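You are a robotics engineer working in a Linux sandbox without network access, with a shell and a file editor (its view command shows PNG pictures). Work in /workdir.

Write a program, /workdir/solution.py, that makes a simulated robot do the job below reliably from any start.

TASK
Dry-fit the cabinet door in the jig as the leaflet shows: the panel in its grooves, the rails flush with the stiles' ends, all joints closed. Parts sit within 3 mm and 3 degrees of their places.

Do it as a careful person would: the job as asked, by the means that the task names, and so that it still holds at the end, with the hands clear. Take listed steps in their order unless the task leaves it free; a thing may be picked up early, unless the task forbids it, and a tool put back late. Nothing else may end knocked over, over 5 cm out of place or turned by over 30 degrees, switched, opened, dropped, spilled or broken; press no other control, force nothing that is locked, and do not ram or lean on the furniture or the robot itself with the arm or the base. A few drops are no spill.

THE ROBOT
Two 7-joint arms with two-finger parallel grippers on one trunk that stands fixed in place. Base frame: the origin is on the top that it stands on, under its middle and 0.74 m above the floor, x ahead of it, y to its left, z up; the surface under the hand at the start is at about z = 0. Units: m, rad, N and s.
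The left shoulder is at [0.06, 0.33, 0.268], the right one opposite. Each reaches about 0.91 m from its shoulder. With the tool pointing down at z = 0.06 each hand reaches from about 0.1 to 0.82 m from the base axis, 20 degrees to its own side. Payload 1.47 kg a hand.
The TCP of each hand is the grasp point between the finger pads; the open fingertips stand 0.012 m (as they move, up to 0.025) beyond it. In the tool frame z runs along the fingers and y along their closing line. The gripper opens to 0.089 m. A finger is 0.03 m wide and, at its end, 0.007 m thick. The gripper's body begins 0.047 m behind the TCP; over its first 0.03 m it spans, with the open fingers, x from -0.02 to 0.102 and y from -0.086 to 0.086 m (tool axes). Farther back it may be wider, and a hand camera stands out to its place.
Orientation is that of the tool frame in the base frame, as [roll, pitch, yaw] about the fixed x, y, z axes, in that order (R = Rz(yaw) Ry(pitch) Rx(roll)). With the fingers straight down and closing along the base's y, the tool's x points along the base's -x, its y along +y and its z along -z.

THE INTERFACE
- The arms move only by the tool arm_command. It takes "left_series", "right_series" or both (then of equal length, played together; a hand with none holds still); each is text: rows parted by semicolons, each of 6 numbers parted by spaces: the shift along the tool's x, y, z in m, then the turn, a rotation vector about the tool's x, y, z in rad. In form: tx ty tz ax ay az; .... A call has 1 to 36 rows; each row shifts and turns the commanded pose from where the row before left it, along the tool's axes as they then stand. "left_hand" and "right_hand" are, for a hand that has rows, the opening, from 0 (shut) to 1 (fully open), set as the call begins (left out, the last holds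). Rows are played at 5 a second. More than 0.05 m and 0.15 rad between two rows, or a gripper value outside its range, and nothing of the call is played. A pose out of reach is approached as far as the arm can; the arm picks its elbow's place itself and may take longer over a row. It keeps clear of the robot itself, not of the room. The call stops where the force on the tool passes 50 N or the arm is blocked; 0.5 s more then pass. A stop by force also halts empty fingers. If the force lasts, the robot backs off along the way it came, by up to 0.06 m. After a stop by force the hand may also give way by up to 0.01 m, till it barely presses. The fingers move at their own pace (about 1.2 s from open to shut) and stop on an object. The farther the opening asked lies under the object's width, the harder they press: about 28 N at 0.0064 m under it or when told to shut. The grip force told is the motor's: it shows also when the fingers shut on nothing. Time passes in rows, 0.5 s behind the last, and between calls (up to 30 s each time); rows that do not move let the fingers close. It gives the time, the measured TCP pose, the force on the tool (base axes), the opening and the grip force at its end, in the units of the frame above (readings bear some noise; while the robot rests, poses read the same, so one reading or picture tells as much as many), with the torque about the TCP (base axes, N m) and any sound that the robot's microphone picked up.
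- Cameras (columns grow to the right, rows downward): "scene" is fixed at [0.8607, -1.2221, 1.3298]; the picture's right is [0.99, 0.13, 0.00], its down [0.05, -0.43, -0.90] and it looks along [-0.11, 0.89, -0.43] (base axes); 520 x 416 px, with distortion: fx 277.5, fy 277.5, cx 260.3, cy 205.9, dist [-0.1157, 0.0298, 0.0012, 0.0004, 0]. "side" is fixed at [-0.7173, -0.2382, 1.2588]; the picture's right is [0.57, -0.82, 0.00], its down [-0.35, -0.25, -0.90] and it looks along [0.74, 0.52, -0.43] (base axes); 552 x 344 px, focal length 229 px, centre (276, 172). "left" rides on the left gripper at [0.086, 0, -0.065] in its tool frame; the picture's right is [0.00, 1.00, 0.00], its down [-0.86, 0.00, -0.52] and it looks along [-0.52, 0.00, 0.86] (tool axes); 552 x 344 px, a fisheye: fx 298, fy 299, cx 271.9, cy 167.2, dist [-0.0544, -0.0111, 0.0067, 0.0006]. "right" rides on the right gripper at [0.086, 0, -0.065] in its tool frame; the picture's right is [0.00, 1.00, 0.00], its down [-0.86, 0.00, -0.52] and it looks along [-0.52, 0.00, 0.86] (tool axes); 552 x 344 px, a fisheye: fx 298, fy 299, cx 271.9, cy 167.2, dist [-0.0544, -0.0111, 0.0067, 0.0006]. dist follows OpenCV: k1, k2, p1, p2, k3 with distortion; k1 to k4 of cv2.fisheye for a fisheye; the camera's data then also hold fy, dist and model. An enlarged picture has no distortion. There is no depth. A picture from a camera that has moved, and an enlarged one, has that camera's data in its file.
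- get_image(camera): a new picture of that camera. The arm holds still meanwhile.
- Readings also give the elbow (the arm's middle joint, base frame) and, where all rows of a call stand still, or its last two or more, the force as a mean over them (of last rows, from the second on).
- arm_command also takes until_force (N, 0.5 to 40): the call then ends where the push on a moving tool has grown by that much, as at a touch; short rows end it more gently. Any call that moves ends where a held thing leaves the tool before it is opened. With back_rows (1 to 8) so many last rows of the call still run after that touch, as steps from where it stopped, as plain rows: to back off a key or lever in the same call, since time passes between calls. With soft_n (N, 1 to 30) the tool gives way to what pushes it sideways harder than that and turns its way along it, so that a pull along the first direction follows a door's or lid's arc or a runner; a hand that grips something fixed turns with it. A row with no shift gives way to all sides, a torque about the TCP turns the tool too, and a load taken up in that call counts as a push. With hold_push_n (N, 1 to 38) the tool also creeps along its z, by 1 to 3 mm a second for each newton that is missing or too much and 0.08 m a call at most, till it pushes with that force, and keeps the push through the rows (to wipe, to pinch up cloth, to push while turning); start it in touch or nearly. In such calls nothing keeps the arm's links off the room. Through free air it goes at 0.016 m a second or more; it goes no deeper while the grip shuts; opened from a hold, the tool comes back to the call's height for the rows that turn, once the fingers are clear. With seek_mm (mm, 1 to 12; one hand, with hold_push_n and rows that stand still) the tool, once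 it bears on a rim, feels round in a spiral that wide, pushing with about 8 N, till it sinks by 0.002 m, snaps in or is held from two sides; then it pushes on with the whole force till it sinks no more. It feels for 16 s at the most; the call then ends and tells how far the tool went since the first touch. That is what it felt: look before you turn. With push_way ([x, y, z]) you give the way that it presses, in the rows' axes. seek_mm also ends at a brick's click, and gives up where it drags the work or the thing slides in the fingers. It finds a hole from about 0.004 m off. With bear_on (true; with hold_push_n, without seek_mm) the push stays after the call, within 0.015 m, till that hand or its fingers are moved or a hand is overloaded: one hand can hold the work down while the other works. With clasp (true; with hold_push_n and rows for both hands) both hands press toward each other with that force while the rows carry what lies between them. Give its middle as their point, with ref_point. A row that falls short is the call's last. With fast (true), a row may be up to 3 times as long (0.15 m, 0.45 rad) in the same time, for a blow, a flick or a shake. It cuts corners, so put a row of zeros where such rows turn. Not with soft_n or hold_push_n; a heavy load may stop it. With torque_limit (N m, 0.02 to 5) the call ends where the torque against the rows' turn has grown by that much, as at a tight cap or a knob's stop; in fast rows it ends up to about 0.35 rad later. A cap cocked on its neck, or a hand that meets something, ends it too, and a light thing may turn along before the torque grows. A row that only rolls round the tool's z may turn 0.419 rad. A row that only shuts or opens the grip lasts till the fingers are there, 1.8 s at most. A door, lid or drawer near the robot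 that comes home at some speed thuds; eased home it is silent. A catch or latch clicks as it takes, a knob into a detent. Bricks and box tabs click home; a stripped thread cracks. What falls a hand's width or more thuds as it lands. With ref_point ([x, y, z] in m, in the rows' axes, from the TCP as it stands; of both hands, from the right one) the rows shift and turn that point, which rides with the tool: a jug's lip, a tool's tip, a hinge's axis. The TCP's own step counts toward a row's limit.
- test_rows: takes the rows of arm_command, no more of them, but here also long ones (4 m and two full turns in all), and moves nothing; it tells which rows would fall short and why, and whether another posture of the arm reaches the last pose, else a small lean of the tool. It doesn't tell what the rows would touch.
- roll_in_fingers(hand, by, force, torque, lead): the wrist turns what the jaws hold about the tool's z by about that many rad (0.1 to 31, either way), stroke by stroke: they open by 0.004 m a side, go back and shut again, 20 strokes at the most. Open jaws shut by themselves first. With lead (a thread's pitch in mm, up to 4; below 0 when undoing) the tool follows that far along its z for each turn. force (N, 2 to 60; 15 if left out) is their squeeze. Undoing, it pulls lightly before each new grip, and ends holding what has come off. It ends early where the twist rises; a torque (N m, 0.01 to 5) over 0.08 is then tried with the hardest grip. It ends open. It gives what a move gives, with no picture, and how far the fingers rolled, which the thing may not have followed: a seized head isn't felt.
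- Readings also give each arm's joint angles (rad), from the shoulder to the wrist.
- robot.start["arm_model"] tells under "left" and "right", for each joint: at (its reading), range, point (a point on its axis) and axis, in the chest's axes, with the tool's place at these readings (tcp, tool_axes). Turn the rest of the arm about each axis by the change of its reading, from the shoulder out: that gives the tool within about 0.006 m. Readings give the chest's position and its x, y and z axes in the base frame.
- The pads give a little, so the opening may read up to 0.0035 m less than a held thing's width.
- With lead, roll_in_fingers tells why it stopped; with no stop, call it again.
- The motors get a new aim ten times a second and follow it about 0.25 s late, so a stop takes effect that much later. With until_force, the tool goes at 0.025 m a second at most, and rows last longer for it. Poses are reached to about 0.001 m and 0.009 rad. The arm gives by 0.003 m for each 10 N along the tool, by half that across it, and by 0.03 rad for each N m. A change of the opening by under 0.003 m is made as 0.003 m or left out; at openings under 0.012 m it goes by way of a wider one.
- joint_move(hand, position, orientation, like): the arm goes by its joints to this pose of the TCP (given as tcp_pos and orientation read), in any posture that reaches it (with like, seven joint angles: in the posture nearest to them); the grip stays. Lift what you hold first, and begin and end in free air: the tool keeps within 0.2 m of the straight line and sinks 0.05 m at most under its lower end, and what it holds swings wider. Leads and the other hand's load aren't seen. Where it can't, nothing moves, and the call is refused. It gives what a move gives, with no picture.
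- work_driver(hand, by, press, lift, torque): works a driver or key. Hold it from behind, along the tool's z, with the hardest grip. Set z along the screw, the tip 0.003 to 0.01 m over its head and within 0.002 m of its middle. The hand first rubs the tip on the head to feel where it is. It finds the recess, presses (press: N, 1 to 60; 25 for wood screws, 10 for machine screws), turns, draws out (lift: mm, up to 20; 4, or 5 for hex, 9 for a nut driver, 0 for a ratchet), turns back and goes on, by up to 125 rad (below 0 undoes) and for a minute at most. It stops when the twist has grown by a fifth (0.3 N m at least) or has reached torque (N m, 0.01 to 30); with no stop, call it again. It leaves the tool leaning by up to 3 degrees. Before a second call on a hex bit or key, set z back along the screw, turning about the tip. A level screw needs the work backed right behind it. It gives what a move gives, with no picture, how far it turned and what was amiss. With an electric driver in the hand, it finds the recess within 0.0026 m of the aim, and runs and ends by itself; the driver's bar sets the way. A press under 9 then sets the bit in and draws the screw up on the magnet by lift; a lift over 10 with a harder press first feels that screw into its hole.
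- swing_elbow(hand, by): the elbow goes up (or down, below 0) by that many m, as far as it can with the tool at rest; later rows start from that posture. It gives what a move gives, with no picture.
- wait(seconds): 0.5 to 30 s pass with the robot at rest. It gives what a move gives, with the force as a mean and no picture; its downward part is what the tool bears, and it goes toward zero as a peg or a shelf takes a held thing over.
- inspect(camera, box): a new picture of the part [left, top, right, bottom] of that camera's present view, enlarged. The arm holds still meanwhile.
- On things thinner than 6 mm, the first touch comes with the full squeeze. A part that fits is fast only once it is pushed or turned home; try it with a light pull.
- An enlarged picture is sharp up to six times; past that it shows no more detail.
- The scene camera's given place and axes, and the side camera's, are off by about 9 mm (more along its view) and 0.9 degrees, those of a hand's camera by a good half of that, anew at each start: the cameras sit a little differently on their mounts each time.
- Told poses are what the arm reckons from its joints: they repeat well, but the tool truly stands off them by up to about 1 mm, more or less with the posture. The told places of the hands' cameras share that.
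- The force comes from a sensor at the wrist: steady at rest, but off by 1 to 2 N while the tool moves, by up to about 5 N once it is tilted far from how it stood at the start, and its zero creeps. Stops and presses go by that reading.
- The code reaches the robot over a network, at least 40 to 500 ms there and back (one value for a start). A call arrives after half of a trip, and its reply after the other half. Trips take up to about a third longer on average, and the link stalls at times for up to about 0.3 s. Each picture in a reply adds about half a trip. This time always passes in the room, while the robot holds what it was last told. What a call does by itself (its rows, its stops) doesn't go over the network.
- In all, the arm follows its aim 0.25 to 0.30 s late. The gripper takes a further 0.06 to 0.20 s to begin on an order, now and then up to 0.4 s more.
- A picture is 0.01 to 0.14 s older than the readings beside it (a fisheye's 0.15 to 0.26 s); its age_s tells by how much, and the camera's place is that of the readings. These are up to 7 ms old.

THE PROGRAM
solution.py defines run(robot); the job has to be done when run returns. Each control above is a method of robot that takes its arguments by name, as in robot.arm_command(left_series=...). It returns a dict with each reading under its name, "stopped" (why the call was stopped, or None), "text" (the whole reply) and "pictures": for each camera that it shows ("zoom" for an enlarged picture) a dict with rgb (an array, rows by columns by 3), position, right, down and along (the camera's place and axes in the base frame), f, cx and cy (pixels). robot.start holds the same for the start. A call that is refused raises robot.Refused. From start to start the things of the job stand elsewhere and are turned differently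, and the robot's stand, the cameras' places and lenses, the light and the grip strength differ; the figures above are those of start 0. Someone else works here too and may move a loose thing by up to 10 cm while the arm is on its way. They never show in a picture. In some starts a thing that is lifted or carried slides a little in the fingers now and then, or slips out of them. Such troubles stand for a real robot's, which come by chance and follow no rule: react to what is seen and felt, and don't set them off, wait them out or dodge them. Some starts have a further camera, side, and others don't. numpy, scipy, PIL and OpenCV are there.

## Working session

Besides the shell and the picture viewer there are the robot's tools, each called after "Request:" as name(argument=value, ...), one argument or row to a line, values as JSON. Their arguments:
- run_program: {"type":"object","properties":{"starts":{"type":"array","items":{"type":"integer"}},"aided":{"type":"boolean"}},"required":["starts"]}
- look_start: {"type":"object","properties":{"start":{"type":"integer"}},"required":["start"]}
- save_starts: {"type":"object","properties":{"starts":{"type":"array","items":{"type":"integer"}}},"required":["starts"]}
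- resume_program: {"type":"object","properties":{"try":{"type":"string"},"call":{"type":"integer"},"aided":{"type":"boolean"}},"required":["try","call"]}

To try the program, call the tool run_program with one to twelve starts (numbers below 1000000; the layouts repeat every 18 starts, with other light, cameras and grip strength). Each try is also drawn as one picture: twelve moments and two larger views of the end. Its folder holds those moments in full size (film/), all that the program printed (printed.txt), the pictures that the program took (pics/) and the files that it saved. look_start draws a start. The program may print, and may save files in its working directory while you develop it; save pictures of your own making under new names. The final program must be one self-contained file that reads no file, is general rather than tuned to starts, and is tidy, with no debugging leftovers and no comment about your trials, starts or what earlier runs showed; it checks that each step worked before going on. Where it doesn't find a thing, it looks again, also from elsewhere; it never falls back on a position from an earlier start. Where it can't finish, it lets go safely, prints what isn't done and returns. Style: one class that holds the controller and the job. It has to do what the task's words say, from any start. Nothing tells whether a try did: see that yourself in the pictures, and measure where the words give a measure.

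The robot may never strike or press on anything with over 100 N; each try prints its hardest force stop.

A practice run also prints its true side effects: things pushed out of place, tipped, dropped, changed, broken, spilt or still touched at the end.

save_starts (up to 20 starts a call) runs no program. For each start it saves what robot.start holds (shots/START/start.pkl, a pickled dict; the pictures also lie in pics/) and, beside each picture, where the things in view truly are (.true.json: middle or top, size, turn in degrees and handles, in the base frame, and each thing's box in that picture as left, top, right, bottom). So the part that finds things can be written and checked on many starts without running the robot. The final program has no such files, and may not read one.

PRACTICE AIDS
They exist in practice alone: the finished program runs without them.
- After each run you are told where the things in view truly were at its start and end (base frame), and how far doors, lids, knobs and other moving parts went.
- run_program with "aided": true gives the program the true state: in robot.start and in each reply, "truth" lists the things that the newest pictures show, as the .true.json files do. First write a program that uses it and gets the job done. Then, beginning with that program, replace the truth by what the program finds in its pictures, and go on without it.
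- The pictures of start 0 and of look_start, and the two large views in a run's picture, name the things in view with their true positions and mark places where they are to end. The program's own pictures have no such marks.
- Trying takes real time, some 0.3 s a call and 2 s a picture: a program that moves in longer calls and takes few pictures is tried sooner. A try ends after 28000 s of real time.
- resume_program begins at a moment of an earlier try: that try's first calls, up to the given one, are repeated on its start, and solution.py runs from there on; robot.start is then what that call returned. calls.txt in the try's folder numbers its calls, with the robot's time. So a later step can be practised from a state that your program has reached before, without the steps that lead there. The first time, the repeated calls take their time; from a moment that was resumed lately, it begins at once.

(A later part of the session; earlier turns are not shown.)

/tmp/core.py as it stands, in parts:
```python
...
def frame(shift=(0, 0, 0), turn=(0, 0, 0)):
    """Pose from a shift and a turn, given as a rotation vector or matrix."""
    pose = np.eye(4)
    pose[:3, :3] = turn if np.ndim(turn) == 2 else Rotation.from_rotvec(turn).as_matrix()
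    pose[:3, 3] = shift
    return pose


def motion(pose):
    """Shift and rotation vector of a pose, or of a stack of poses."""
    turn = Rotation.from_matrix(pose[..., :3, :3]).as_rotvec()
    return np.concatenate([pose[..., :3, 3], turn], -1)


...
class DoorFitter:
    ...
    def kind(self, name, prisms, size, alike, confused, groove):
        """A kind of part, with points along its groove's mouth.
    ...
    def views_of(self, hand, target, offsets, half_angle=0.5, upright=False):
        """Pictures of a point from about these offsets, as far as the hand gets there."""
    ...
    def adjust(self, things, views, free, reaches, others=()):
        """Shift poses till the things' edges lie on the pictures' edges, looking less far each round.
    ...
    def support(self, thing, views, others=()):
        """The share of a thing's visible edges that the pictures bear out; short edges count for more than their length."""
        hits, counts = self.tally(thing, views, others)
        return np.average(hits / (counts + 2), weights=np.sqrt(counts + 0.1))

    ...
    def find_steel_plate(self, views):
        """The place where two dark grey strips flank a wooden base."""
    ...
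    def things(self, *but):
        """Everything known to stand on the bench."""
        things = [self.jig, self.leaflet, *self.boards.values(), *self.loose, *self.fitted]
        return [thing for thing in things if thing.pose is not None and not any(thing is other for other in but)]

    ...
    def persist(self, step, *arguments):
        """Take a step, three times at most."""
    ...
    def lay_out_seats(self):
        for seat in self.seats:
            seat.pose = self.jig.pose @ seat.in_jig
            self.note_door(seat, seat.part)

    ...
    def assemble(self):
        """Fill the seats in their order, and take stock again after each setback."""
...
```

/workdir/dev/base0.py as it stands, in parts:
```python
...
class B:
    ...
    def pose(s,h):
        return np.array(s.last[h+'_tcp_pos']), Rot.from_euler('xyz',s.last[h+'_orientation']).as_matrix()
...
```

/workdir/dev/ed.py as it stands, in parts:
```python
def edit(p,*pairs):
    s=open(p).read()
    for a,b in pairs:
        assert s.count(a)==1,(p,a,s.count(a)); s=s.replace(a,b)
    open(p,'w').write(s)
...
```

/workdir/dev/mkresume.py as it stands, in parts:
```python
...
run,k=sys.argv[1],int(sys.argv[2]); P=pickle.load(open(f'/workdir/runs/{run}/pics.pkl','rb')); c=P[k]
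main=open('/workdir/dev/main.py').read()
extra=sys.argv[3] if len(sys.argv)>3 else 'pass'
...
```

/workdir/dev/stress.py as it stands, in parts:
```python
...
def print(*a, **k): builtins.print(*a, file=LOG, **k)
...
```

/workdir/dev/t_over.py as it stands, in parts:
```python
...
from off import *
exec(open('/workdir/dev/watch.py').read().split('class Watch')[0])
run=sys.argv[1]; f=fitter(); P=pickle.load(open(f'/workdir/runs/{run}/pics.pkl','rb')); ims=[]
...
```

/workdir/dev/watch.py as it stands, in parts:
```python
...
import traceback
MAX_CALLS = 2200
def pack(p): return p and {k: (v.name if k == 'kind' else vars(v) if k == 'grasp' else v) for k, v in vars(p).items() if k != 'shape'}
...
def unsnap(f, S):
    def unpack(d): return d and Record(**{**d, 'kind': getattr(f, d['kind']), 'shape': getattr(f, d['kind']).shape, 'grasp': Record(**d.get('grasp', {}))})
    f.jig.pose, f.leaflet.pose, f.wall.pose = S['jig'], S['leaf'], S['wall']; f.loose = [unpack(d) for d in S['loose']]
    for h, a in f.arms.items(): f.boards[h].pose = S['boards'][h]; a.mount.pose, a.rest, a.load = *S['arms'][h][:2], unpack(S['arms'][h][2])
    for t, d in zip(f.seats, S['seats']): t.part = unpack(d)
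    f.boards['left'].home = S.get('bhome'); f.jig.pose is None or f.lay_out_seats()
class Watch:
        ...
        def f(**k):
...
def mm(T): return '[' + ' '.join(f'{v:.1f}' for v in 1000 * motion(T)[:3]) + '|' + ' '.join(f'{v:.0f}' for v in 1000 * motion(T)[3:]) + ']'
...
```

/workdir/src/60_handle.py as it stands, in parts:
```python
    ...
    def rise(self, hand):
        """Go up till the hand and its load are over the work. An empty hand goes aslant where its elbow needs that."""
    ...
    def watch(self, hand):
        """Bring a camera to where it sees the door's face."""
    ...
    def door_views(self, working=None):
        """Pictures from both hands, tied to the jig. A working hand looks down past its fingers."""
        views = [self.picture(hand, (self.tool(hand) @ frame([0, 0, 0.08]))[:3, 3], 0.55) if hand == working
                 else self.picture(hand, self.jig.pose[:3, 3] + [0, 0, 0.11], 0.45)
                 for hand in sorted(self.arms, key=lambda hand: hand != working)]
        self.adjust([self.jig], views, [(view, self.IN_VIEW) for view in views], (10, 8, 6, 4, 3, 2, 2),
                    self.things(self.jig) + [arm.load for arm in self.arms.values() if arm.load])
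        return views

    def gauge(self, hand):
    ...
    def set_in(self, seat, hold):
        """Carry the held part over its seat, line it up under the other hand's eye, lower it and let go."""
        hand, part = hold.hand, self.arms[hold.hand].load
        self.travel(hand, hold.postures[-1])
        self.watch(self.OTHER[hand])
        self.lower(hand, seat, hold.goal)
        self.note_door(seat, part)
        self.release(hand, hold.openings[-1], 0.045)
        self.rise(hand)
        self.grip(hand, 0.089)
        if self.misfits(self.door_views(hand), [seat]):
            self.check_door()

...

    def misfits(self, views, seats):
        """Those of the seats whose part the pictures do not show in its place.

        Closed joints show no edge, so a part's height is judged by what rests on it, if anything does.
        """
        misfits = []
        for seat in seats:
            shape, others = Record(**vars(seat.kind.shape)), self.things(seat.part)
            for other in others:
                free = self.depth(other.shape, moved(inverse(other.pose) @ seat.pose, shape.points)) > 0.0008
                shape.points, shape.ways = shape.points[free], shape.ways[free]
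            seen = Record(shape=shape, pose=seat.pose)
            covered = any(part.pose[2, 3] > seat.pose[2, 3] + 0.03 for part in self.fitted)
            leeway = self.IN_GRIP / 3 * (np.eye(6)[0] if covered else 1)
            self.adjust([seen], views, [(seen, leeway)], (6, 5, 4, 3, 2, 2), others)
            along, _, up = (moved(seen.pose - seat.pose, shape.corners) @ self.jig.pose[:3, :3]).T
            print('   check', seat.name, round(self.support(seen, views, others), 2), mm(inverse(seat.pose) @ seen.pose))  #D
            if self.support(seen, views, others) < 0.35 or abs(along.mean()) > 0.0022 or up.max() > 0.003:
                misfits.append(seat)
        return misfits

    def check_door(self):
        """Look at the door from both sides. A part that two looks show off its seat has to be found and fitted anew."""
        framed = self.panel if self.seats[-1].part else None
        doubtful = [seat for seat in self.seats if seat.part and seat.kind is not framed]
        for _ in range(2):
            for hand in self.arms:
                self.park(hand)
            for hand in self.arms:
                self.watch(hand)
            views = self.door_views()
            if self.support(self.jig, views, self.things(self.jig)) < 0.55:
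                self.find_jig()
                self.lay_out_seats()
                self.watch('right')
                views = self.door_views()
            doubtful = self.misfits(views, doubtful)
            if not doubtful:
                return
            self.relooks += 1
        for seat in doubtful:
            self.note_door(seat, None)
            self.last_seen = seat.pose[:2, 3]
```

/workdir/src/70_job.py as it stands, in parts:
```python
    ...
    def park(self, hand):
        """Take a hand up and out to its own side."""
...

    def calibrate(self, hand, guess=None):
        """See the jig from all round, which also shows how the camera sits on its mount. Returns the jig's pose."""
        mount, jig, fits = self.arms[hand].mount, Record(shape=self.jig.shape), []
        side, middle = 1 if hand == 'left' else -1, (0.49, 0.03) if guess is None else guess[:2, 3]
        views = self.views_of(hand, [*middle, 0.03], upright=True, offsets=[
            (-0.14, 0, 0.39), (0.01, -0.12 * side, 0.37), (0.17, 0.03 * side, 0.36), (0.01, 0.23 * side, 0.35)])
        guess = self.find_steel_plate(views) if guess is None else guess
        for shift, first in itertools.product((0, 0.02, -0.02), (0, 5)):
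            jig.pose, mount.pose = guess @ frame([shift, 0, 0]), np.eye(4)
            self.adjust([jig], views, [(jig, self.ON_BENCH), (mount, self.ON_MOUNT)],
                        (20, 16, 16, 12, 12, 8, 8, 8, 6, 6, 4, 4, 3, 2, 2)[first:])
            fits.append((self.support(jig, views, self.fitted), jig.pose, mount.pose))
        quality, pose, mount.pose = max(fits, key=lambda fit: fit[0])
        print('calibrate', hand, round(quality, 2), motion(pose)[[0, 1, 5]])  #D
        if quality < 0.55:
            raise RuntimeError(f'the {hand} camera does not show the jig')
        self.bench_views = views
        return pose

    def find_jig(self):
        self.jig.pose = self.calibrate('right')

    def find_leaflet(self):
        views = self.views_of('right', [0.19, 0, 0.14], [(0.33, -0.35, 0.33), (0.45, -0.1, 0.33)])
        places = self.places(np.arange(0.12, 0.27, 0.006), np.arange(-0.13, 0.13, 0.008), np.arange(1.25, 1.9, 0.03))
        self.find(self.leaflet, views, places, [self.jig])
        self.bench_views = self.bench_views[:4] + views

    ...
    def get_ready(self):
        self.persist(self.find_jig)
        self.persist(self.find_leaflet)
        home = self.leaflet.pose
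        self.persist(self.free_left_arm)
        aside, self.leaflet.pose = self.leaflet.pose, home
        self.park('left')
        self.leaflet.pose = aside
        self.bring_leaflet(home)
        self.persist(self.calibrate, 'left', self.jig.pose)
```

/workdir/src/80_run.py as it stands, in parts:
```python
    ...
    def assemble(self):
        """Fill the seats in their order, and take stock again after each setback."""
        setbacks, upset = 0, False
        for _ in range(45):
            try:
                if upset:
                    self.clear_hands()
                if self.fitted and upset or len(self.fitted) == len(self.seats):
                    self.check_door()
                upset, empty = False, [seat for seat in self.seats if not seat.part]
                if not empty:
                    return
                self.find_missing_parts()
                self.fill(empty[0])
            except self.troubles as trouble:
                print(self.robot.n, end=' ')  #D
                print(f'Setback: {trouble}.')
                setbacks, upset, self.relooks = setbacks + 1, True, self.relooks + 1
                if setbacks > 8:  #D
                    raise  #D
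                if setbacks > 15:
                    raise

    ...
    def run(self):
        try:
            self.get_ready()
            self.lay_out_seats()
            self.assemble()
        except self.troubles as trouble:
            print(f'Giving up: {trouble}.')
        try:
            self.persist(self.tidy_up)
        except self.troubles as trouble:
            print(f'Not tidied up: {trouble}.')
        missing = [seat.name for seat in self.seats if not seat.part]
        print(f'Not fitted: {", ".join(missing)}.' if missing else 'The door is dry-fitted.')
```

```bash
cd /workdir && cat > /tmp/e.py <<'E'
import sys; sys.path.insert(0,'/workdir/dev')
from ed import edit
s=open('/workdir/src/70_job.py').read()
old=s[s.index("    def calibrate(self, hand, guess=None):"):s.index("    def find_leaflet(self):")]
new='''    def find_jig(self, hand):
        """See the jig from all round, which also shows how the camera sits on its mount."""
        def fit(pose, on_mount, first):
            jig.pose, mount.pose = pose, on_mount
            door = [Record(shape=seat.kind.shape, pose=pose @ seat.in_jig) for seat in self.seats if seat.part]
            self.adjust([jig], views, [(jig, self.ON_BENCH), (mount, self.ON_MOUNT)],
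                        (20, 16, 16, 12, 12, 8, 8, 8, 6, 6, 4, 4, 3, 2, 2)[first:], door)
            return Record(quality=self.support(jig, views, door), pose=jig.pose, on_mount=mount.pose)

        mount, jig, side = self.arms[hand].mount, Record(shape=self.jig.shape), 1 if hand == 'left' else -1
        last, on_mount = frame([0.49, 0.03, 0]) if self.jig.pose is None else self.jig.pose, mount.pose
        views = self.views_of(hand, [*last[:2, 3], 0.03], upright=True, offsets=[
            (-0.14, 0, 0.39), (0.01, -0.12 * side, 0.37), (0.17, 0.03 * side, 0.36), (0.01, 0.23 * side, 0.35)])
        plate = self.find_steel_plate(views)
        plate = plate @ frame(turn=[0, 0, np.pi * (plate[:3, 0] @ last[:3, 0] < 0)])  # its ends look alike
        guesses = [last] + [plate @ frame([shift, 0, 0]) for shift in (0, 0.02, -0.02)]
        fits = [fit(guess, on_mount, first) for guess in guesses for first in (0, 5)]
        for (jig_shift, jig_turn), (shift, turn) in self.random.normal(
                0, [self.ON_BENCH / 4, self.ON_MOUNT / 2], (20, 2, 6)).reshape(-1, 2, 2, 3):
            best = max(fits, key=lambda found: found.quality)
            fits.append(fit(best.pose @ frame(jig_shift, jig_turn), best.on_mount @ frame(shift, turn), 8))
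        best = max(fits, key=lambda found: found.quality)
        print('calibrate', hand, round(best.quality, 2), motion(best.pose)[[0, 1, 5]], mm(best.on_mount))  #D
        if best.quality < 0.55:
            mount.pose = on_mount
            raise RuntimeError(f'the {hand} camera does not show the jig')
        self.jig.pose, self.jig.quality, mount.pose, self.bench_views = best.pose, best.quality, best.on_mount, views
        self.lay_out_seats()

'''
edit('/workdir/src/70_job.py',(old,new),
 ("self.persist(self.find_jig)","self.persist(self.find_jig, 'right')"),
 ("self.persist(self.calibrate, 'left', self.jig.pose)","self.persist(self.find_jig, 'left')"),
 ("            self.lay_out_seats()\n            self.assemble()","            self.assemble()"),
 ("if self.fitted and upset or len","if upset or len"))
edit('/workdir/src/60_handle.py',
('''        self.adjust([self.jig], views, [(view, self.IN_VIEW) for view in views], (10, 8, 6, 4, 3, 2, 2),
                    self.things(self.jig) + [arm.load for arm in self.arms.values() if arm.load])
        return views
''','''        others = self.things(self.jig) + [arm.load for arm in self.arms.values() if arm.load]
        self.adjust([self.jig], views, [(view, self.IN_VIEW) for view in views], (10, 8, 6, 4, 3, 2, 2), others)
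        print(f'(jig {self.support(self.jig, views, others):.2f})', end='')  #D
        if self.support(self.jig, views, others) < 0.75 * self.jig.quality:
            busy = working or 'left'
            self.rise(busy)
            self.park(busy)
            self.find_jig(self.OTHER[busy])
            raise RuntimeError('the jig was no longer where it had been')
        return views
'''),
("if self.misfits(self.door_views(hand), [seat]):","if self.misfits(self.door_views(hand), self.seats_to_check()):"),
('''    def misfits(self, views, seats):''','''    def seats_to_check(self):
        """The filled seats, but for the panel's once the frame hides its edges."""
        framed = self.panel if self.seats[-1].part else None
        return [seat for seat in self.seats if seat.part and seat.kind is not framed]

    def misfits(self, views, seats):'''),
('''            if self.support(seen, views, others) < 0.35 or abs(along.mean()) > 0.0022 or up.max() > 0.003:
''','''            shown = self.support(seen, views, others) > (0.33 if covered else 0.52)
            if not shown or abs(along.mean()) > 0.0022 or up.max() > 0.003:
'''),
('''        framed = self.panel if self.seats[-1].part else None
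        doubtful = [seat for seat in self.seats if seat.part and seat.kind is not framed]
''','''        doubtful = self.seats_to_check()
'''),
('''            views = self.door_views()
            if self.support(self.jig, views, self.things(self.jig)) < 0.55:
                self.find_jig()
                self.lay_out_seats()
                self.watch('right')
                views = self.door_views()
            doubtful = self.misfits(views, doubtful)
''','''            doubtful = self.misfits(self.door_views(), doubtful)
'''),
('''            self.last_seen = seat.pose[:2, 3]
''','''            self.last_seen = seat.pose[:2, 3]
        self.check_door()  # what those parts were thought to cover can now be judged in full
'''))
E
dev/py /tmp/e.py && sed -n '/def door_views/,/def gauge/p;/def set_in/,$p' src/60_handle.py; cat dev/resume.py dev/mkresume.py dev/stress.py
```

```text
import builtins, io, traceback
LOG = io.StringIO()
def print(*a, **k): builtins.print(*a, file=LOG, **k)
def run(robot):
    w = Watch(robot); f = w.f = DoorFitter(w)
    def ready():
        unsnap(f, pickle.loads(b'\x80\x04\x95\xf1\t\x00\x00\x00\x00\x00\x00}\x94(\x8c\x03jig\x94\x8c\x16numpy._core.multiarray\x94\x8c\x0c_reconstruct\x94\x93\x94\x8c\x05numpy\x94\x8c\x07ndarray\x94\x93\x94K\x00\x85\x94C\x01b\x94\x87\x94R\x94(K\x01K\x04K\x04\x86\x94h\x05\x8c\x05dtype\x94\x93\x94\x8c\x02f8\x94\x89\x88\x87\x94R\x94(K\x03\x8c\x01<\x94NNNJ\xff\xff\xff\xffJ\xff\xff\xff\xffK\x00t\x94b\x89C\x800\xcc\x1b\xe5\xfa\xaf\xcb?\xe5\x18^M\x0e>\xef\xbf\xdfig\x8bEf\xa6\xbc+\xe3w%~\xe1\xdd?\xe8\x18^M\x0e>\xef?1\xcc\x1b\xe5\xfa\xaf\xcb?\xaao\x99\xf9\xcc\xf9x\xbc4G>\xd8zW\x94?i\x7f\x9eu\xb0\x92\x8f<\xdb\x1f\xc1\x91\xa21\xa5\xbc\xfc\xff\xff\xff\xff\xff\xef?\x9c\x1c\xe1c/\x04\xc8\xbc\x00\x00\x00\x00\x00\x00\x00\x00\x00\x00\x00\x00\x00\x00\x00\x00\x00\x00\x00\x00\x00\x00\x00\x00\x00\x00\x00\x00\x00\x00\xf0?\x94t\x94b\x8c\x04leaf\x94h\x04h\x07K\x00\x85\x94h\t\x87\x94R\x94(K\x01K\x04K\x04\x86\x94h\x11\x89C\x80Yu\x1a\xces5\xc6?G%\xa9\x03\xc0\x83\xef\xbf\xed\x8bE\x8c\x7f\x80\xbe\xbc\xbfAO,\xea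 \xc9?J%\xa9\x03\xc0\x83\xef?Yu\x1a\xces5\xc6?\x95\x90\xbf\xc5(m\x94\xbc\xf1x#\xe3(Y\xa5?\xdfq\xda\xea\x91\xa4\xa4<l\xd6\x8e\xf4=\'\xbd\xbc\xfe\xff\xff\xff\xff\xff\xef?\xa2\xa6\xc2c\xde\x14\xf8<\x00\x00\x00\x00\x00\x00\x00\x00\x00\x00\x00\x00\x00\x00\x00\x00\x00\x00\x00\x00\x00\x00\x00\x00\x00\x00\x00\x00\x00\x00\xf0?\x94t\x94b\x8c\x04wall\x94h\x04h\x07K\x00\x85\x94h\t\x87\x94R\x94(K\x01K\x04K\x04\x86\x94h\x11\x89C\x80\x062\xf7w\xf7\xff\xef?F\xa3\x01\xcf\xe6]g?q\x8a\xdd\x07\x01\x0e\xa5\xbc\x0c\xf3\xda_\xe2xJ?F\xa3\x01\xcf\xe6]g\xbf\x062\xf7w\xf7\xff\xef?\xc5\xc5F\x19b\x05\xe8<D\xee\x9b\xd8I\xad\xe0?\x7f\x90q!\xa1&\xa6<\x82\xea;\xb4e\x04\xe8\xbc\xff\xff\xff\xff\xff\xff\xef?\x1a\xf3\xe2\xd1HE\xfb<\x00\x00\x00\x00\x00\x00\x00\x00\x00\x00\x00\x00\x00\x00\x00\x00\x00\x00\x00\x00\x00\x00\x00\x00\x00\x00\x00\x00\x00\x00\xf0?\x94t\x94b\x8c\x06boards\x94}\x94(\x8c\x05right\x94h\x04h\x07K\x00\x85\x94h\t\x87\x94R\x94(K\x01K\x04K\x04\x86\x94h\x11\x89C\x80\xdc{\x90;\xe7\xff\xef?mh\x1d\x7f\x1a\xe8s\xbf\xe7\xa8\xdb\xda\xda\x91\x93<\x04\xe6\xe6\xdd\x06\x93\xe0?mh\x1d\x7f\x1a\xe8s?\xdc{\x90;\xe7\xff\xef?\xce\x8f\x83\xe8e\xba\xb0<_\\\xaf>?\xd6\xcf\xbf\xc4CL\xc3\x0b\xe5\x93\xbc\xad\xb3:\xb0B\xb4\xb0\xbc\xff\xff\xff\xff\xff\xff\xef?\xa0\xbc\x92+\x1c`\x04\xbd\x00\x00\x00\x00\x00\x00\x00\x00\x00\x00\x00\x00\x00\x00\x00\x00\x00\x00\x00\x00\x00\x00\x00\x00\x00\x00\x00\x00\x00\x00\xf0?\x94t\x94b\x8c\x04left\x94h\x04h\x07K\x00\x85\x94h\t\x87\x94R\x94(K\x01K\x04K\x04\x86\x94h\x11\x89C\x80\x18\xfbBP\x8e_\xb0?\xc0WoC:\xef\xef\xbf\x06k>i\xec\x1b\x9f<\xa5\x80\x0f&\xc6\x15\xde?\xbfWoC:\xef\xef?\x19\xfbBP\x8e_\xb0?\x00]+n\xee\xa8\x8a<\x95\x7fP\xa6\xbc\xbd\xd8?\x99]\xf9\x16\xac\x95\x8e\xbc)\xe7\x1a\x03]1\x9e<\xfe\xff\xff\xff\xff\xff\xef?\xb1\xc4\xa7@\xe8y\xf1\xbc\x00\x00\x00\x00\x00\x00\x00\x00\x00\x00\x00\x00\x00\x00\x00\x00\x00\x00\x00\x00\x00\x00\x00\x00\x00\x00\x00\x00\x00\x00\xf0?\x94t\x94bu\x8c\x05bhome\x94N\x8c\x04arms\x94}\x94(h-h\x04h\x07K\x00\x85\x94h\t\x87\x94R\x94(K\x01K\x04K\x04\x86\x94h\x11\x89C\x80\x83\xf8\xb99\x7f\xff\xef?g?\x0c\x92\\\xb1\x86?\x92\xbf\xd1\xb1\x86\x00&?\xa6\x92nrTLH\xbf\xb1\xd9\xf7\xf2\xb8\xb1\x86\xbf\xd1\x9d\x80.f\xff\xef?\xc7\xae\xdf\x8f\xb3\x05t?\xe9\xc5`\xcc\xafwe\xbf\xbd\xef\xa1\xf6T\xcd\x1d\xbf\xad\x02\xd8NV\x07t\xbf\x7f\xde"\xea\xe6\xff\xef?G\xeeLLu1h\xbf\x00\x00\x00\x00\x00\x00\x00\x00\x00\x00\x00\x00\x00\x00\x00\x00\x00\x00\x00\x00\x00\x00\x00\x00\x00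\x00\x00\x00\x00\x00\xf0?\x94t\x94bh\x04h\x07K\x00\x85\x94h\t\x87\x94R\x94(K\x01K\x07\x85\x94h\x11\x89C8\x9d(c\x8b\xf8\x08\xd2\xbfFP\n\x1d7\xbe\xda?E\xfb\xa5RS\x7f\xf8>rYl*\x97\xfd\xf4?\x00\xf7\x102^G\x0f?\xdaj\xbf>\xe9\x95\xf6?\xc0\t\x1a:\xaf\xf6\xc1\xbf\x94t\x94bN\x87\x94h&h\x04h\x07K\x00\x85\x94h\t\x87\x94R\x94(K\x01K\x04K\x04\x86\x94h\x11\x89C\x80a`\xb8\xa2\xa1\xff\xef?\xb3wE\xdd\xee.~\xbf\xcdu\x80=9xx?\x86\xc1\xb7\x13`\x14W\xbf<(\x95%j\xf4}?\xee\xaa\x8b\x05m\xff\xef?SMuFJ\x11\x83?7\xb1\x8eY\x1e:C?\x0c+\xbc\x8c\xb9\xbfx\xbf\xf9\x04W2*\xfa\x82\xbf\x97J?\xae\x7f\xff\xef?\xa5\x99Z\x17\xab\xb7w?\x00\x00\x00\x00\x00\x00\x00\x00\x00\x00\x00\x00\x00\x00\x00\x00\x00\x00\x00\x00\x00\x00\x00\x00\x00\x00\x00\x00\x00\x00\xf0?\x94t\x94bh\x04h\x07K\x00\x85\x94h\t\x87\x94R\x94(K\x01K\x07\x85\x94h\x11\x89C8\x15$"m\xdf\xb2\xeb?\xb0cr6\xf4%\xd4\xbf;\xe6\x06\xa6\xf1\xb1\xf1\xbfA\xce.\xbc"\xd2\xff?\xe5\x1b\xfb\x1d:\x9d\xd2\xbf:u\xe6\xbb\xfa\xef\xf4?hT2\xda\xfb-\xd2\xbf\x94t\x94bN\x87\x94u\x8c\x05loose\x94]\x94(}\x94(\x8c\x04kind\x94\x8c\x05panel\x94\x8c\x04pose\x94h\x04h\x07K\x00\x85\x94h\t\x87\x94R\x94(K\x01K\x04K\x04\x86\x94h\x11\x89C\x80\xab\xf8>b\xa7\xc5\xb0\xbf=\x04\xf3\xea[\xed\xef\xbfB\x00HZ\xb8M\x90\xbf\xae\x02\x17Mpx\xdb?c}\x11\x0ef\xee\xef\xbf\xd7\x104\x95\xa0\xc5\xb0?63\n\xa6\xa5\xf1A?\xe5n\xd3\xa4\xac\xe0\xd8?\\,\x08\x1c\x00G@?\x17m\xd1I(N\x90?\x83\xd1\x88\xdc\xf5\xfe\xef\xbfa.\xa3\xfd\xde\x08\xad?\x00\x00\x00\x00\x00\x00\x00\x00\x00\x00\x00\x00\x00\x00\x00\x00\x00\x00\x00\x00\x00\x00\x00\x00\x00\x00\x00\x00\x00\x00\xf0?\x94t\x94b\x8c\x07quality\x94h\x02\x8c\x06scalar\x94\x93\x94h\x0e\x8c\x02f8\x94\x89\x88\x87\x94R\x94(K\x03h\x12NNNJ\xff\xff\xff\xffJ\xff\xff\xff\xffK\x00t\x94bC\x08}\xa9.N\x148\xea?\x94\x86\x94R\x94u}\x94(hT\x8c\x04rail\x94hVh\x04h\x07K\x00\x85\x94h\t\x87\x94R\x94(K\x01K\x04K\x04\x86\x94h\x11\x89C\x80(\xc1\x86y\xd0\xff\xef?\x9e\xc8\xc5K\x1d\xebz\xbf\xeb3\t\x16l\xeeW?\x1f\xfa3(>\xb6\xe2?@\r\xcaX\xe1\xe9z\xbf\xcb\xd5\xa2\n\xd2\xff\xef\xbf\xff\xc6\xd9T\xa3\x83J\xbfTvP\xc4\xd6i\xdc?\xde\x93\xfaz\x97\x04X?8Q2r\xf92J?o\xf8\x87\x13\xfd\xff\xef\xbf\x85Xkz\xfb\x1c\xa8?\x00\x00\x00\x00\x00\x00\x00\x00\x00\x00\x00\x00\x00\x00\x00\x00\x00\x00\x00\x00\x00\x00\x00\x00\x00\x00\x00\x00\x00\x00\xf0?\x94t\x94bh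]h_hbC\x08\xb1y|\xda\xb8p\xe9?\x94\x86\x94R\x94u}\x94(hThhhVh\x04h\x07K\x00\x85\x94h\t\x87\x94R\x94(K\x01K\x04K\x04\x86\x94h\x11\x89C\x80P\x80\xa7G\xc1\x7f\xef?+\xbbf\xd5\xf5\x93\xc2?xLZ0F\x99\xb9\xbf5e\x8eC\xd2"\xd7?\xb6\xab\x02\xf7C\xd0\xba?\xb9\xe9yxH\x05\x9a\xbf`\x8a\xe4\xe4G\xd0\xef?%\xfd\x9d\xfb{\x87\xd5?\x91@\x08\x96\xfe$\xc2?i\xee7\xf9\x94\xa6\xef\xbf\x12\x9d~\xa3\x10\x97\xa4\xbf\xd8?A\xedaS\x8e?\x00\x00\x00\x00\x00\x00\x00\x00\x00\x00\x00\x00\x00\x00\x00\x00\x00\x00\x00\x00\x00\x00\x00\x00\x00\x00\x00\x00\x00\x00\xf0?\x94t\x94bh]h_hbC\x08B\xc5\x87\xf6LN\xe7?\x94\x86\x94R\x94u}\x94(hT\x8c\x05stile\x94hVh\x04h\x07K\x00\x85\x94h\t\x87\x94R\x94(K\x01K\x04K\x04\x86\x94h\x11\x89C\x80\x1a}\x04\x8b,\xff\xef\xbfwR\x04\x96\xae\x03\x8d\xbf\xd9)\xb5\xafe\xcdO\xbf\xeb\xc22\xa3\xe9T\xe1?\x03\xbd\xa7\x1b\xc2\x07\x8d?y\xc2\x8b\xdf\xe0\xfe\xef\xbf\x8d\x1cx\xd6\xc0{\x81\xbf\x9c\x87\xc9\xb6\xd2\t\xd0\xbf\xd0v{\xe5\xbd\xd5K\xbf\xb1\xb0\x13\xc5\x83\x82\x81\xbf\xcfn\xec\x97\xb2\xff\xef?\xc6a\xed\xf1E\xb5\xa2?\x00\x00\x00\x00\x00\x00\x00\x00\x00\x00\x00\x00\x00\x00\x00\x00\x00\x00\x00\x00\x00\x00\x00\x00\x00\x00\x00\x00\x00\x00\xf0?\x94t\x94bh]h_hbC\x08q\x97\x8eq\xa3\xba\xe8?\x94\x86\x94R\x94u}\x94(hTh}hVh\x04h\x07K\x00\x85\x94h\t\x87\x94R\x94(K\x01K\x04K\x04\x86\x94h\x11\x89C\x80\x8a-H?\xdf\xff\xef\xbf9Py\x93\xca\xcdv\xbf\x8a\x8a/XH\x0c@?\xa1=M\xfbc\x97\xe0?\xf8\x95\x1b\xe6\xe4\xd2v\xbf\xd72\x9bEj\xff\xef?\x93|y\xe1\x06\xa6\x85\xbf\xbe+\xf0\xe7\x9b#\xd2\xbf`:Q*\xa3<<\xbf\xef}\xb7\xff^\xa7\x85\xbf\xcc\xdb\x91\x94\x8a\xff\xef\xbf0W\x1bR\xf7\xa0\xa2?\x00\x00\x00\x00\x00\x00\x00\x00\x00\x00\x00\x00\x00\x00\x00\x00\x00\x00\x00\x00\x00\x00\x00\x00\x00\x00\x00\x00\x00\x00\xf0?\x94t\x94bh]h_hbC\x08GUPK\xdel\xe9?\x94\x86\x94R\x94ue\x8c\x05seats\x94]\x94(NNNNNeu.'))
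        pass
    f.get_ready = ready; globals()['MAX_CALLS'] = 160
    try: f.run()
    except AssertionError: print('!! call limit')
    except Exception: print('!!', traceback.format_exc().replace('\n', '\n!! '))
    w.save(); open('log.txt', 'w').write(LOG.getvalue())
    pickle.dump(dict(snap=snap(f), state=w.last), open('end.pkl', 'wb'))
    shown = 0
    for l in LOG.getvalue().split('\n'):
        if any(k in l for k in ('!!', 'Setback', 'Giving', 'fitted', 'drag ', 'tidied', 'nudged')) and 'held thing' not in l:
            shown += 'leant' in l
            if shown < 5 or 'leant' not in l: builtins.print(l[:130 if '!!' in l else 85])
# usage: mkresume.py RUN picidx [python statements run before assemble]
import sys,pickle,os,base64
run,k=sys.argv[1],int(sys.argv[2]); P=pickle.load(open(f'/workdir/runs/{run}/pics.pkl','rb')); c=P[k]
main=open('/workdir/dev/main.py').read()
extra=sys.argv[3] if len(sys.argv)>3 else 'pass'
main=main.replace("    try: f.run()",f"    def ready():\n        unsnap(f, pickle.loads({pickle.dumps(c['snap'])!r}))\n        {extra}\n    f.get_ready = ready; globals()['MAX_CALLS'] = {os.environ.get('CALLS',300)}\n    try: f.run()")
open('/workdir/dev/resume.py','w').write(main); os.system('/workdir/dev/build resume'); print('call',c['call']-1,c['stack'])
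import builtins, io, traceback
LOG = io.StringIO()
def print(*a, **k): builtins.print(*a, file=LOG, **k)
def run(robot):
    w = Watch(robot); f = w.f = DoorFitter(w)
    rng = np.random.default_rng(int(abs(sum(robot.start['left_joint angles']) + sum(robot.start['right_tcp_pos'])) * 1e4))
    todo, follow = [int(rng.choice([3, 3, 3, 3, 3, 2, 1, 4, 0]))], f.follow
    def dropping(hand, path):
        if f.arms[hand].load and len(f.fitted) in todo:
            todo.remove(len(f.fitted)); share = rng.uniform(0.05, 0.8)
            follow(hand, path[:max(2, int(share * len(path)))]); print('!! let go', f.arms[hand].load.kind.name, round(share, 2), f.tool(hand)[:3, 3])
            load, f.arms[hand].load = f.arms[hand].load, None
            f.grip(hand, load.grasp.width + 0.012); f.robot.wait(seconds=1); f.arms[hand].load = load; f.grip(hand, 0)
            path = f.plan(hand, path[-1])
        follow(hand, path)
    f.follow = dropping; globals()['MAX_CALLS'] = 2800
    try: f.run()
    except AssertionError: print('!! call limit')
    except Exception: print('!!', traceback.format_exc().replace('\n', '\n!! '))
    w.save(); open('log.txt', 'w').write(LOG.getvalue())
    pickle.dump(dict(snap=snap(f), state=w.last), open('end.pkl', 'wb'))
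    shown = 0
    for l in LOG.getvalue().split('\n'):
        if any(k in l for k in ('!!', 'Setback', 'Giving', 'fitted', 'drag ', 'stand up', 'tidied')) and 'held thing' not in l:
            shown += 'leant' in l
            if shown < 5 or 'leant' not in l: builtins.print(l[:130 if '!!' in l else 85])Traceback (most recent call last):
  File "/tmp/e.py", line 35, in <module>
    edit('/workdir/src/70_job.py',(old,new),
    ~~~~^^^^^^^^^^^^^^^^^^^^^^^^^^^^^^^^^^^^
     ("self.persist(self.find_jig)","self.persist(self.find_jig, 'right')"),
     ^^^^^^^^^^^^^^^^^^^^^^^^^^^^^^^^^^^^^^^^^^^^^^^^^^^^^^^^^^^^^^^^^^^^^^^
     ("self.persist(self.calibrate, 'left', self.jig.pose)","self.persist(self.find_jig, 'left')"),
     ^^^^^^^^^^^^^^^^^^^^^^^^^^^^^^^^^^^^^^^^^^^^^^^^^^^^^^^^^^^^^^^^^^^^^^^^^^^^^^^^^^^^^^^^^^^^^^
     ("            self.lay_out_seats()\n            self.assemble()","            self.assemble()"),
     ^^^^^^^^^^^^^^^^^^^^^^^^^^^^^^^^^^^^^^^^^^^^^^^^^^^^^^^^^^^^^^^^^^^^^^^^^^^^^^^^^^^^^^^^^^^^^^^^
     ("if self.fitted and upset or len","if upset or len"))
     ^^^^^^^^^^^^^^^^^^^^^^^^^^^^^^^^^^^^^^^^^^^^^^^^^^^^^^
  File "/workdir/dev/ed.py", line 4, in edit
    assert s.count(a)==1,(p,a,s.count(a)); s=s.replace(a,b)
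           ^^^^^^^^^^^^^
AssertionError: ('/workdir/src/70_job.py', '            self.lay_out_seats()\n            self.assemble()', 0)
```

```bash
cd /workdir && python3 - <<'E'
s=open('/tmp/e.py').read()
s=s.replace(''' ("            self.lay_out_seats()\\n            self.assemble()","            self.assemble()"),
 ("if self.fitted and upset or len","if upset or len"))''',''')
edit('/workdir/src/80_run.py', ("            self.lay_out_seats()\\n            self.assemble()","            self.assemble()"),
 ("if self.fitted and upset or len","if upset or len"))''')
open('/tmp/e.py','w').write(s)
E
dev/py /tmp/e.py && sed -n '/def door_views/,/def gauge/p;/def set_in/,$p' src/60_handle.py; grep -n "mount=" src/*.py; diff -rq src backup/src_044
```

```text
    def door_views(self, working=None):
        """Pictures from both hands, tied to the jig. A working hand looks down past its fingers."""
        views = [self.picture(hand, (self.tool(hand) @ frame([0, 0, 0.08]))[:3, 3], 0.55) if hand == working
                 else self.picture(hand, self.jig.pose[:3, 3] + [0, 0, 0.11], 0.45)
                 for hand in sorted(self.arms, key=lambda hand: hand != working)]
        others = self.things(self.jig) + [arm.load for arm in self.arms.values() if arm.load]
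        self.adjust([self.jig], views, [(view, self.IN_VIEW) for view in views], (10, 8, 6, 4, 3, 2, 2), others)
        print(f'(jig {self.support(self.jig, views, others):.2f})', end='')  #D
        if self.support(self.jig, views, others) < 0.75 * self.jig.quality:
            busy = working or 'left'
            self.rise(busy)
            self.park(busy)
            self.find_jig(self.OTHER[busy])
            raise RuntimeError('the jig was no longer where it had been')
        return views

    def gauge(self, hand):
    def set_in(self, seat, hold):
        """Carry the held part over its seat, line it up under the other hand's eye, lower it and let go."""
        hand, part = hold.hand, self.arms[hold.hand].load
        self.travel(hand, hold.postures[-1])
        self.watch(self.OTHER[hand])
        self.lower(hand, seat, hold.goal)
        self.note_door(seat, part)
        self.release(hand, hold.openings[-1], 0.045)
        self.rise(hand)
        self.grip(hand, 0.089)
        if self.misfits(self.door_views(hand), self.seats_to_check()):
            self.check_door()

    def note_door(self, seat, part):
        """Note that a part sits in a seat, or none."""
        seat.part = part
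        if part:
            part.pose = seat.pose
        self.fitted = [seat.part for seat in self.seats if seat.part]
        self.door_height = max([0.11] + [moved(part.pose, part.shape.corners)[:, 2].max() for part in self.fitted])

    def seats_to_check(self):
        """The filled seats, but for the panel's once the frame hides its edges."""
        framed = self.panel if self.seats[-1].part else None
        return [seat for seat in self.seats if seat.part and seat.kind is not framed]

    def misfits(self, views, seats):
        """Those of the seats whose part the pictures do not show in its place.

        Closed joints show no edge, so a part's height is judged by what rests on it, if anything does.
        """
        misfits = []
        for seat in seats:
            shape, others = Record(**vars(seat.kind.shape)), self.things(seat.part)
            for other in others:
                free = self.depth(other.shape, moved(inverse(other.pose) @ seat.pose, shape.points)) > 0.0008
                shape.points, shape.ways = shape.points[free], shape.ways[free]
            seen = Record(shape=shape, pose=seat.pose)
            covered = any(part.pose[2, 3] > seat.pose[2, 3] + 0.03 for part in self.fitted)
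            leeway = self.IN_GRIP / 3 * (np.eye(6)[0] if covered else 1)
            self.adjust([seen], views, [(seen, leeway)], (6, 5, 4, 3, 2, 2), others)
            along, _, up = (moved(seen.pose - seat.pose, shape.corners) @ self.jig.pose[:3, :3]).T
            print('   check', seat.name, round(self.support(seen, views, others), 2), mm(inverse(seat.pose) @ seen.pose))  #D
            shown = self.support(seen, views, others) > (0.33 if covered else 0.52)
            if not shown or abs(along.mean()) > 0.0022 or up.max() > 0.003:
                misfits.append(seat)
        return misfits

    def check_door(self):
        """Look at the door from both sides. A part that two looks show off its seat has to be found and fitted anew."""
        doubtful = self.seats_to_check()
        for _ in range(2):
            for hand in self.arms:
                self.park(hand)
            for hand in self.arms:
                self.watch(hand)
            doubtful = self.misfits(self.door_views(), doubtful)
            if not doubtful:
                return
            self.relooks += 1
        for seat in doubtful:
            self.note_door(seat, None)
            self.last_seen = seat.pose[:2, 3]
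        self.check_door()  # what those parts were thought to cover can now be judged in full
src/20_arm.py:38:                      elbow=foot + [[0.0525, 0, 0.561]], load=None, rest=None, mount=Record(pose=np.eye(4)))
src/70_job.py:24:            return Record(quality=self.support(jig, views, door), pose=jig.pose, on_mount=mount.pose)
Files src/60_handle.py and backup/src_044/60_handle.py differ
Files src/70_job.py and backup/src_044/70_job.py differ
Files src/80_run.py and backup/src_044/80_run.py differ
```

```bash
cd /workdir && cat > /tmp/e.py <<'E'
import sys; sys.path.insert(0,'/workdir/dev')
from ed import edit
edit('/workdir/src/80_run.py',
('''            self.assemble()
        except self.troubles as trouble:
            print(f'Giving up: {trouble}.')
''','''            self.assemble()
            print('The door is dry-fitted.')
        except self.troubles as trouble:
            missing = [seat.name for seat in self.seats if not seat.part]
            print(f'Giving up: {trouble}. Not done: {", ".join([*missing, "the last check of the door"])}.')
'''),
('''        missing = [seat.name for seat in self.seats if not seat.part]
        print(f'Not fitted: {", ".join(missing)}.' if missing else 'The door is dry-fitted.')
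''',''))
edit('/workdir/dev/watch.py',("f.boards['left'].home = S.get('bhome');","f.jig.quality = 0.8; f.boards['left'].home = S.get('bhome');"),("MAX_CALLS = 2200","MAX_CALLS = 3000"))
E
dev/py /tmp/e.py; tail -18 src/80_run.py; cat dev/fake.py; sed -n '/def choose_holds/,$p' src/50_grasp.py; sed -n '/def holds/,/def choose_holds/p' src/50_grasp.py | head -60
```

```text
        try:
            self.put_board_back()
        except self.troubles:
            self.clear_hands()
            raise

    def run(self):
        try:
            self.get_ready()
            self.assemble()
            print('The door is dry-fitted.')
        except self.troubles as trouble:
            missing = [seat.name for seat in self.seats if not seat.part]
            print(f'Giving up: {trouble}. Not done: {", ".join([*missing, "the last check of the door"])}.')
        try:
            self.persist(self.tidy_up)
        except self.troubles as trouble:
            print(f'Not tidied up: {trouble}.')
import numpy as np, pickle, time, sys
from scipy.spatial.transform import Rotation
class Fake:
    def __init__(s,n,S,drift=0.03):
        s.start=pickle.load(open(f'/workdir/shots/{n}/start.pkl','rb')); s.st=dict(s.start); s.S=S; s.rng=np.random.default_rng(n); s.drift=drift; s.trace=[]; s.calls=0; s.swings=0
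    def put(s,h,q):
        T=s.f.forward(h,q)[0][0]; s.st=dict(s.st); s.st.update({h+'_joint angles':q,h+'_tcp_pos':T[:3,3],h+'_orientation':Rotation.from_matrix(T[:3,:3]).as_euler('xyz'),'stopped':None}); s.trace.append(q); return s.st
    def arm_command(s,**k):
        h='left' if 'left_series' in k else 'right'; q=np.array(s.st[h+'_joint angles']); T=s.f.tool(h); s.calls+=1; b=s.rng.normal(0,s.drift,7)
        for r in k[h+'_series'].split(';'):
            r=np.array(r.split(),float); T=T@s.S.frame(r[:3],r[3:]); q1=s.f.reach(h,q[None],T,4)[0]; q=s.f.reach(h,q1+b*np.linalg.norm(q1-q),T,3)[0][0]; s.put(h,q)
        return s.st
    def swing_elbow(s,hand,by):
        q=np.array(s.st[hand+'_joint angles']); T=s.f.forward(hand,q)[0][0]; z=s.f.elbow_height(hand,q)[0]+by; s.swings+=1
        for i in range(100):
            w,r,_=s.f.swivel(hand,q[None])
            if (z-s.f.elbow_height(hand,q)[0])*by<=0 or abs(r[0])<.003: break
            q=s.f.reach(hand,q+w*np.sign(r*by)*.05,T,3)[0][0]; s.put(hand,q)
        return s.st
    def wait(s,seconds): return s.st
    def inspect(s,camera,box): s.boxes=getattr(s,'boxes',[])+[(box,s.st[camera+'_joint angles'])]; return {'text':'','pictures':{'zoom':{}}}
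    Refused=Exception
    def choose_holds(self, part, seat):
        """The hold that lifts a part, the hold that sets it into its seat and, if they differ, their meeting."""
        def ranked(*first):
            holds = [Record(goal=seat.pose @ turn, **vars(hold)) for turn in part.kind.alike
                     for hold in self.holds(part, [*first, seat.pose @ turn], things, True)]
            return sorted(holds, key=lambda hold: hold.cost)

        things = [self.bench, *self.things(part)]
        plans = [(hold.cost, hold, hold) for hold in ranked(part.pose)[:1]]
        takers = ranked() if not plans or plans[0][0] > 30 else []
        for hand in self.arms:
            for taker in [hold for hold in takers if hold.hand == hand][:4]:
                in_the_way = Record(shape=self.hand_shape(taker.openings[0]), pose=part.pose @ taker.grasp.pose)
                givers = [hold for hold in self.holds(part, [part.pose], [in_the_way, *things], False) if hold.hand != hand]
                plans += [(giver.cost + taker.cost + 15, giver, taker) for giver in givers[:2]]
        for _, giver, taker in sorted(plans, key=lambda plan: plan[0]):
            meeting = None if giver is taker else self.meeting(part, giver, taker)
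            if giver is taker or meeting:
                return giver, taker, meeting
        return None, None, None
    def holds(self, part, poses, things, by_faces, by_ends=False):
        """The ways in which a hand can come down to the part at each of these poses, the easiest first.

        A stile that is lifted by its end swings in the fingers, so that is the last resort.
        """
        holds, longest = [], np.inf if by_ends else 0.07 + 0.008 * self.relooks
        for family in part.kind.grasps:
            leans = np.array([np.arccos(np.clip(-(pose @ family[0].pose)[2, 2], -1, 1)) for pose in poses])
            if leans.max() > 0.9 or (by_faces and not family[0].by_faces):
                continue
            levers = length(np.array([grasp.touch for grasp in family]) @ poses[-1][:2, :3].T)
            costs = np.where(levers < longest, (levers / 0.025) ** 2, np.inf) + [grasp.cost for grasp in family]
            least, best = np.inf, None
            for k in np.argsort(costs):
                if costs[k] < least:
                    crowding, openings = zip(*(self.crowding(family[k], pose, things) for pose in poses))
                    if costs[k] + sum(crowding) < least:
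                        least, best = costs[k] + sum(crowding), dict(grasp=family[k], openings=openings)
            for hand in self.arms if best else ():
                postures, efforts = zip(*(self.posture_for(hand, *self.way_down(part, pose, best['grasp']),
                                                           other=self.arms[self.OTHER[hand]].rest) for pose in poses))
                if sum(efforts) < np.inf:
                    cost = least + 6 * leans @ leans + 0.5 * sum(efforts) + length(postures[0] - postures[-1])
                    holds.append(Record(hand=hand, postures=postures, cost=cost, **best))
        return sorted(holds, key=lambda hold: hold.cost)

    @staticmethod
    def righting(part, pose):
        """The turn about its foot that brings a part upright, if it leans a little at this pose."""
        across, lowest = pose[:3, 1], moved(pose, part.shape.corners)[:, 2].min()
        if abs(across[2]) > 0.25:
            return np.eye(4)
        up = unit([0, 0, 1] - across[2] * across)
        foot = pose[:3, 3] - up * (pose[2, 3] - lowest - 0.007)
        return frame(foot, np.cross(up, [0, 0, 1])) @ frame(-foot)

    def way_down(self, part, pose, grasp):
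        """Tool poses: with the part lifted clear of all the work, the same with the part upright, and at this pose."""
        lowest = moved(pose, part.shape.corners)[:, 2].min()
        near_door = length(pose[:2, 3] - self.jig.pose[:2, 3]) < 0.25
        lifted = frame([0, 0, max((self.door_height if near_door else 0.11) + 0.035 - lowest, 0.03)])
        return [move @ pose @ grasp.pose for move in (lifted, lifted @ self.righting(part, pose), np.eye(4))]

    def meeting(self, part, giver, taker):
        """The postures in which one hand offers a part and the other is about to take it: low, and not over the door."""
        grasps = {hold.hand: hold.grasp.pose for hold in (giver, taker)}
        facing = Rotation.align_vectors([0, 1, 0], grasps['right'][:3, 2] - grasps['left'][:3, 2])[0].as_matrix()
        places = np.array([[0.49, self.jig.pose[1, 3] + y, z]
                           for y in (0, 0.12, -0.12, 0.22, -0.22) for z in (0.2, 0.25, 0.3)])
        risks = 60 * places[:, 2] - 40 * np.minimum(self.distance(self.work_space()[1], places * [1, 1, 0]), 0.12)
        least, best, rest = np.inf, None, self.arms[taker.hand].rest
        self.arms[giver.hand].load = Record(shape=part.shape, in_hand=inverse(giver.grasp.pose))
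        for k, yaw, roll in itertools.product(np.argsort(risks), (0, 0.5, -0.5), np.arange(12) * np.pi / 6):
            pose = frame(places[k], [0, 0, yaw]) @ frame(turn=[0, roll, 0]) @ frame(turn=facing)
            offer, tool = pose @ giver.grasp.pose, pose @ taker.grasp.pose
            if max(offer[2, 2], tool[2, 2]) > 0.2 or risks[k] + 4 > least:
                continue
            posture, cost = self.posture_for(giver.hand, offer, other=rest)
            cost += risks[k] + (0 if posture is None else length(posture - giver.postures[0]))
            if cost < least and self.room_between(self.hand_shape(0.05), tool, self.things()) > 0.03:
```

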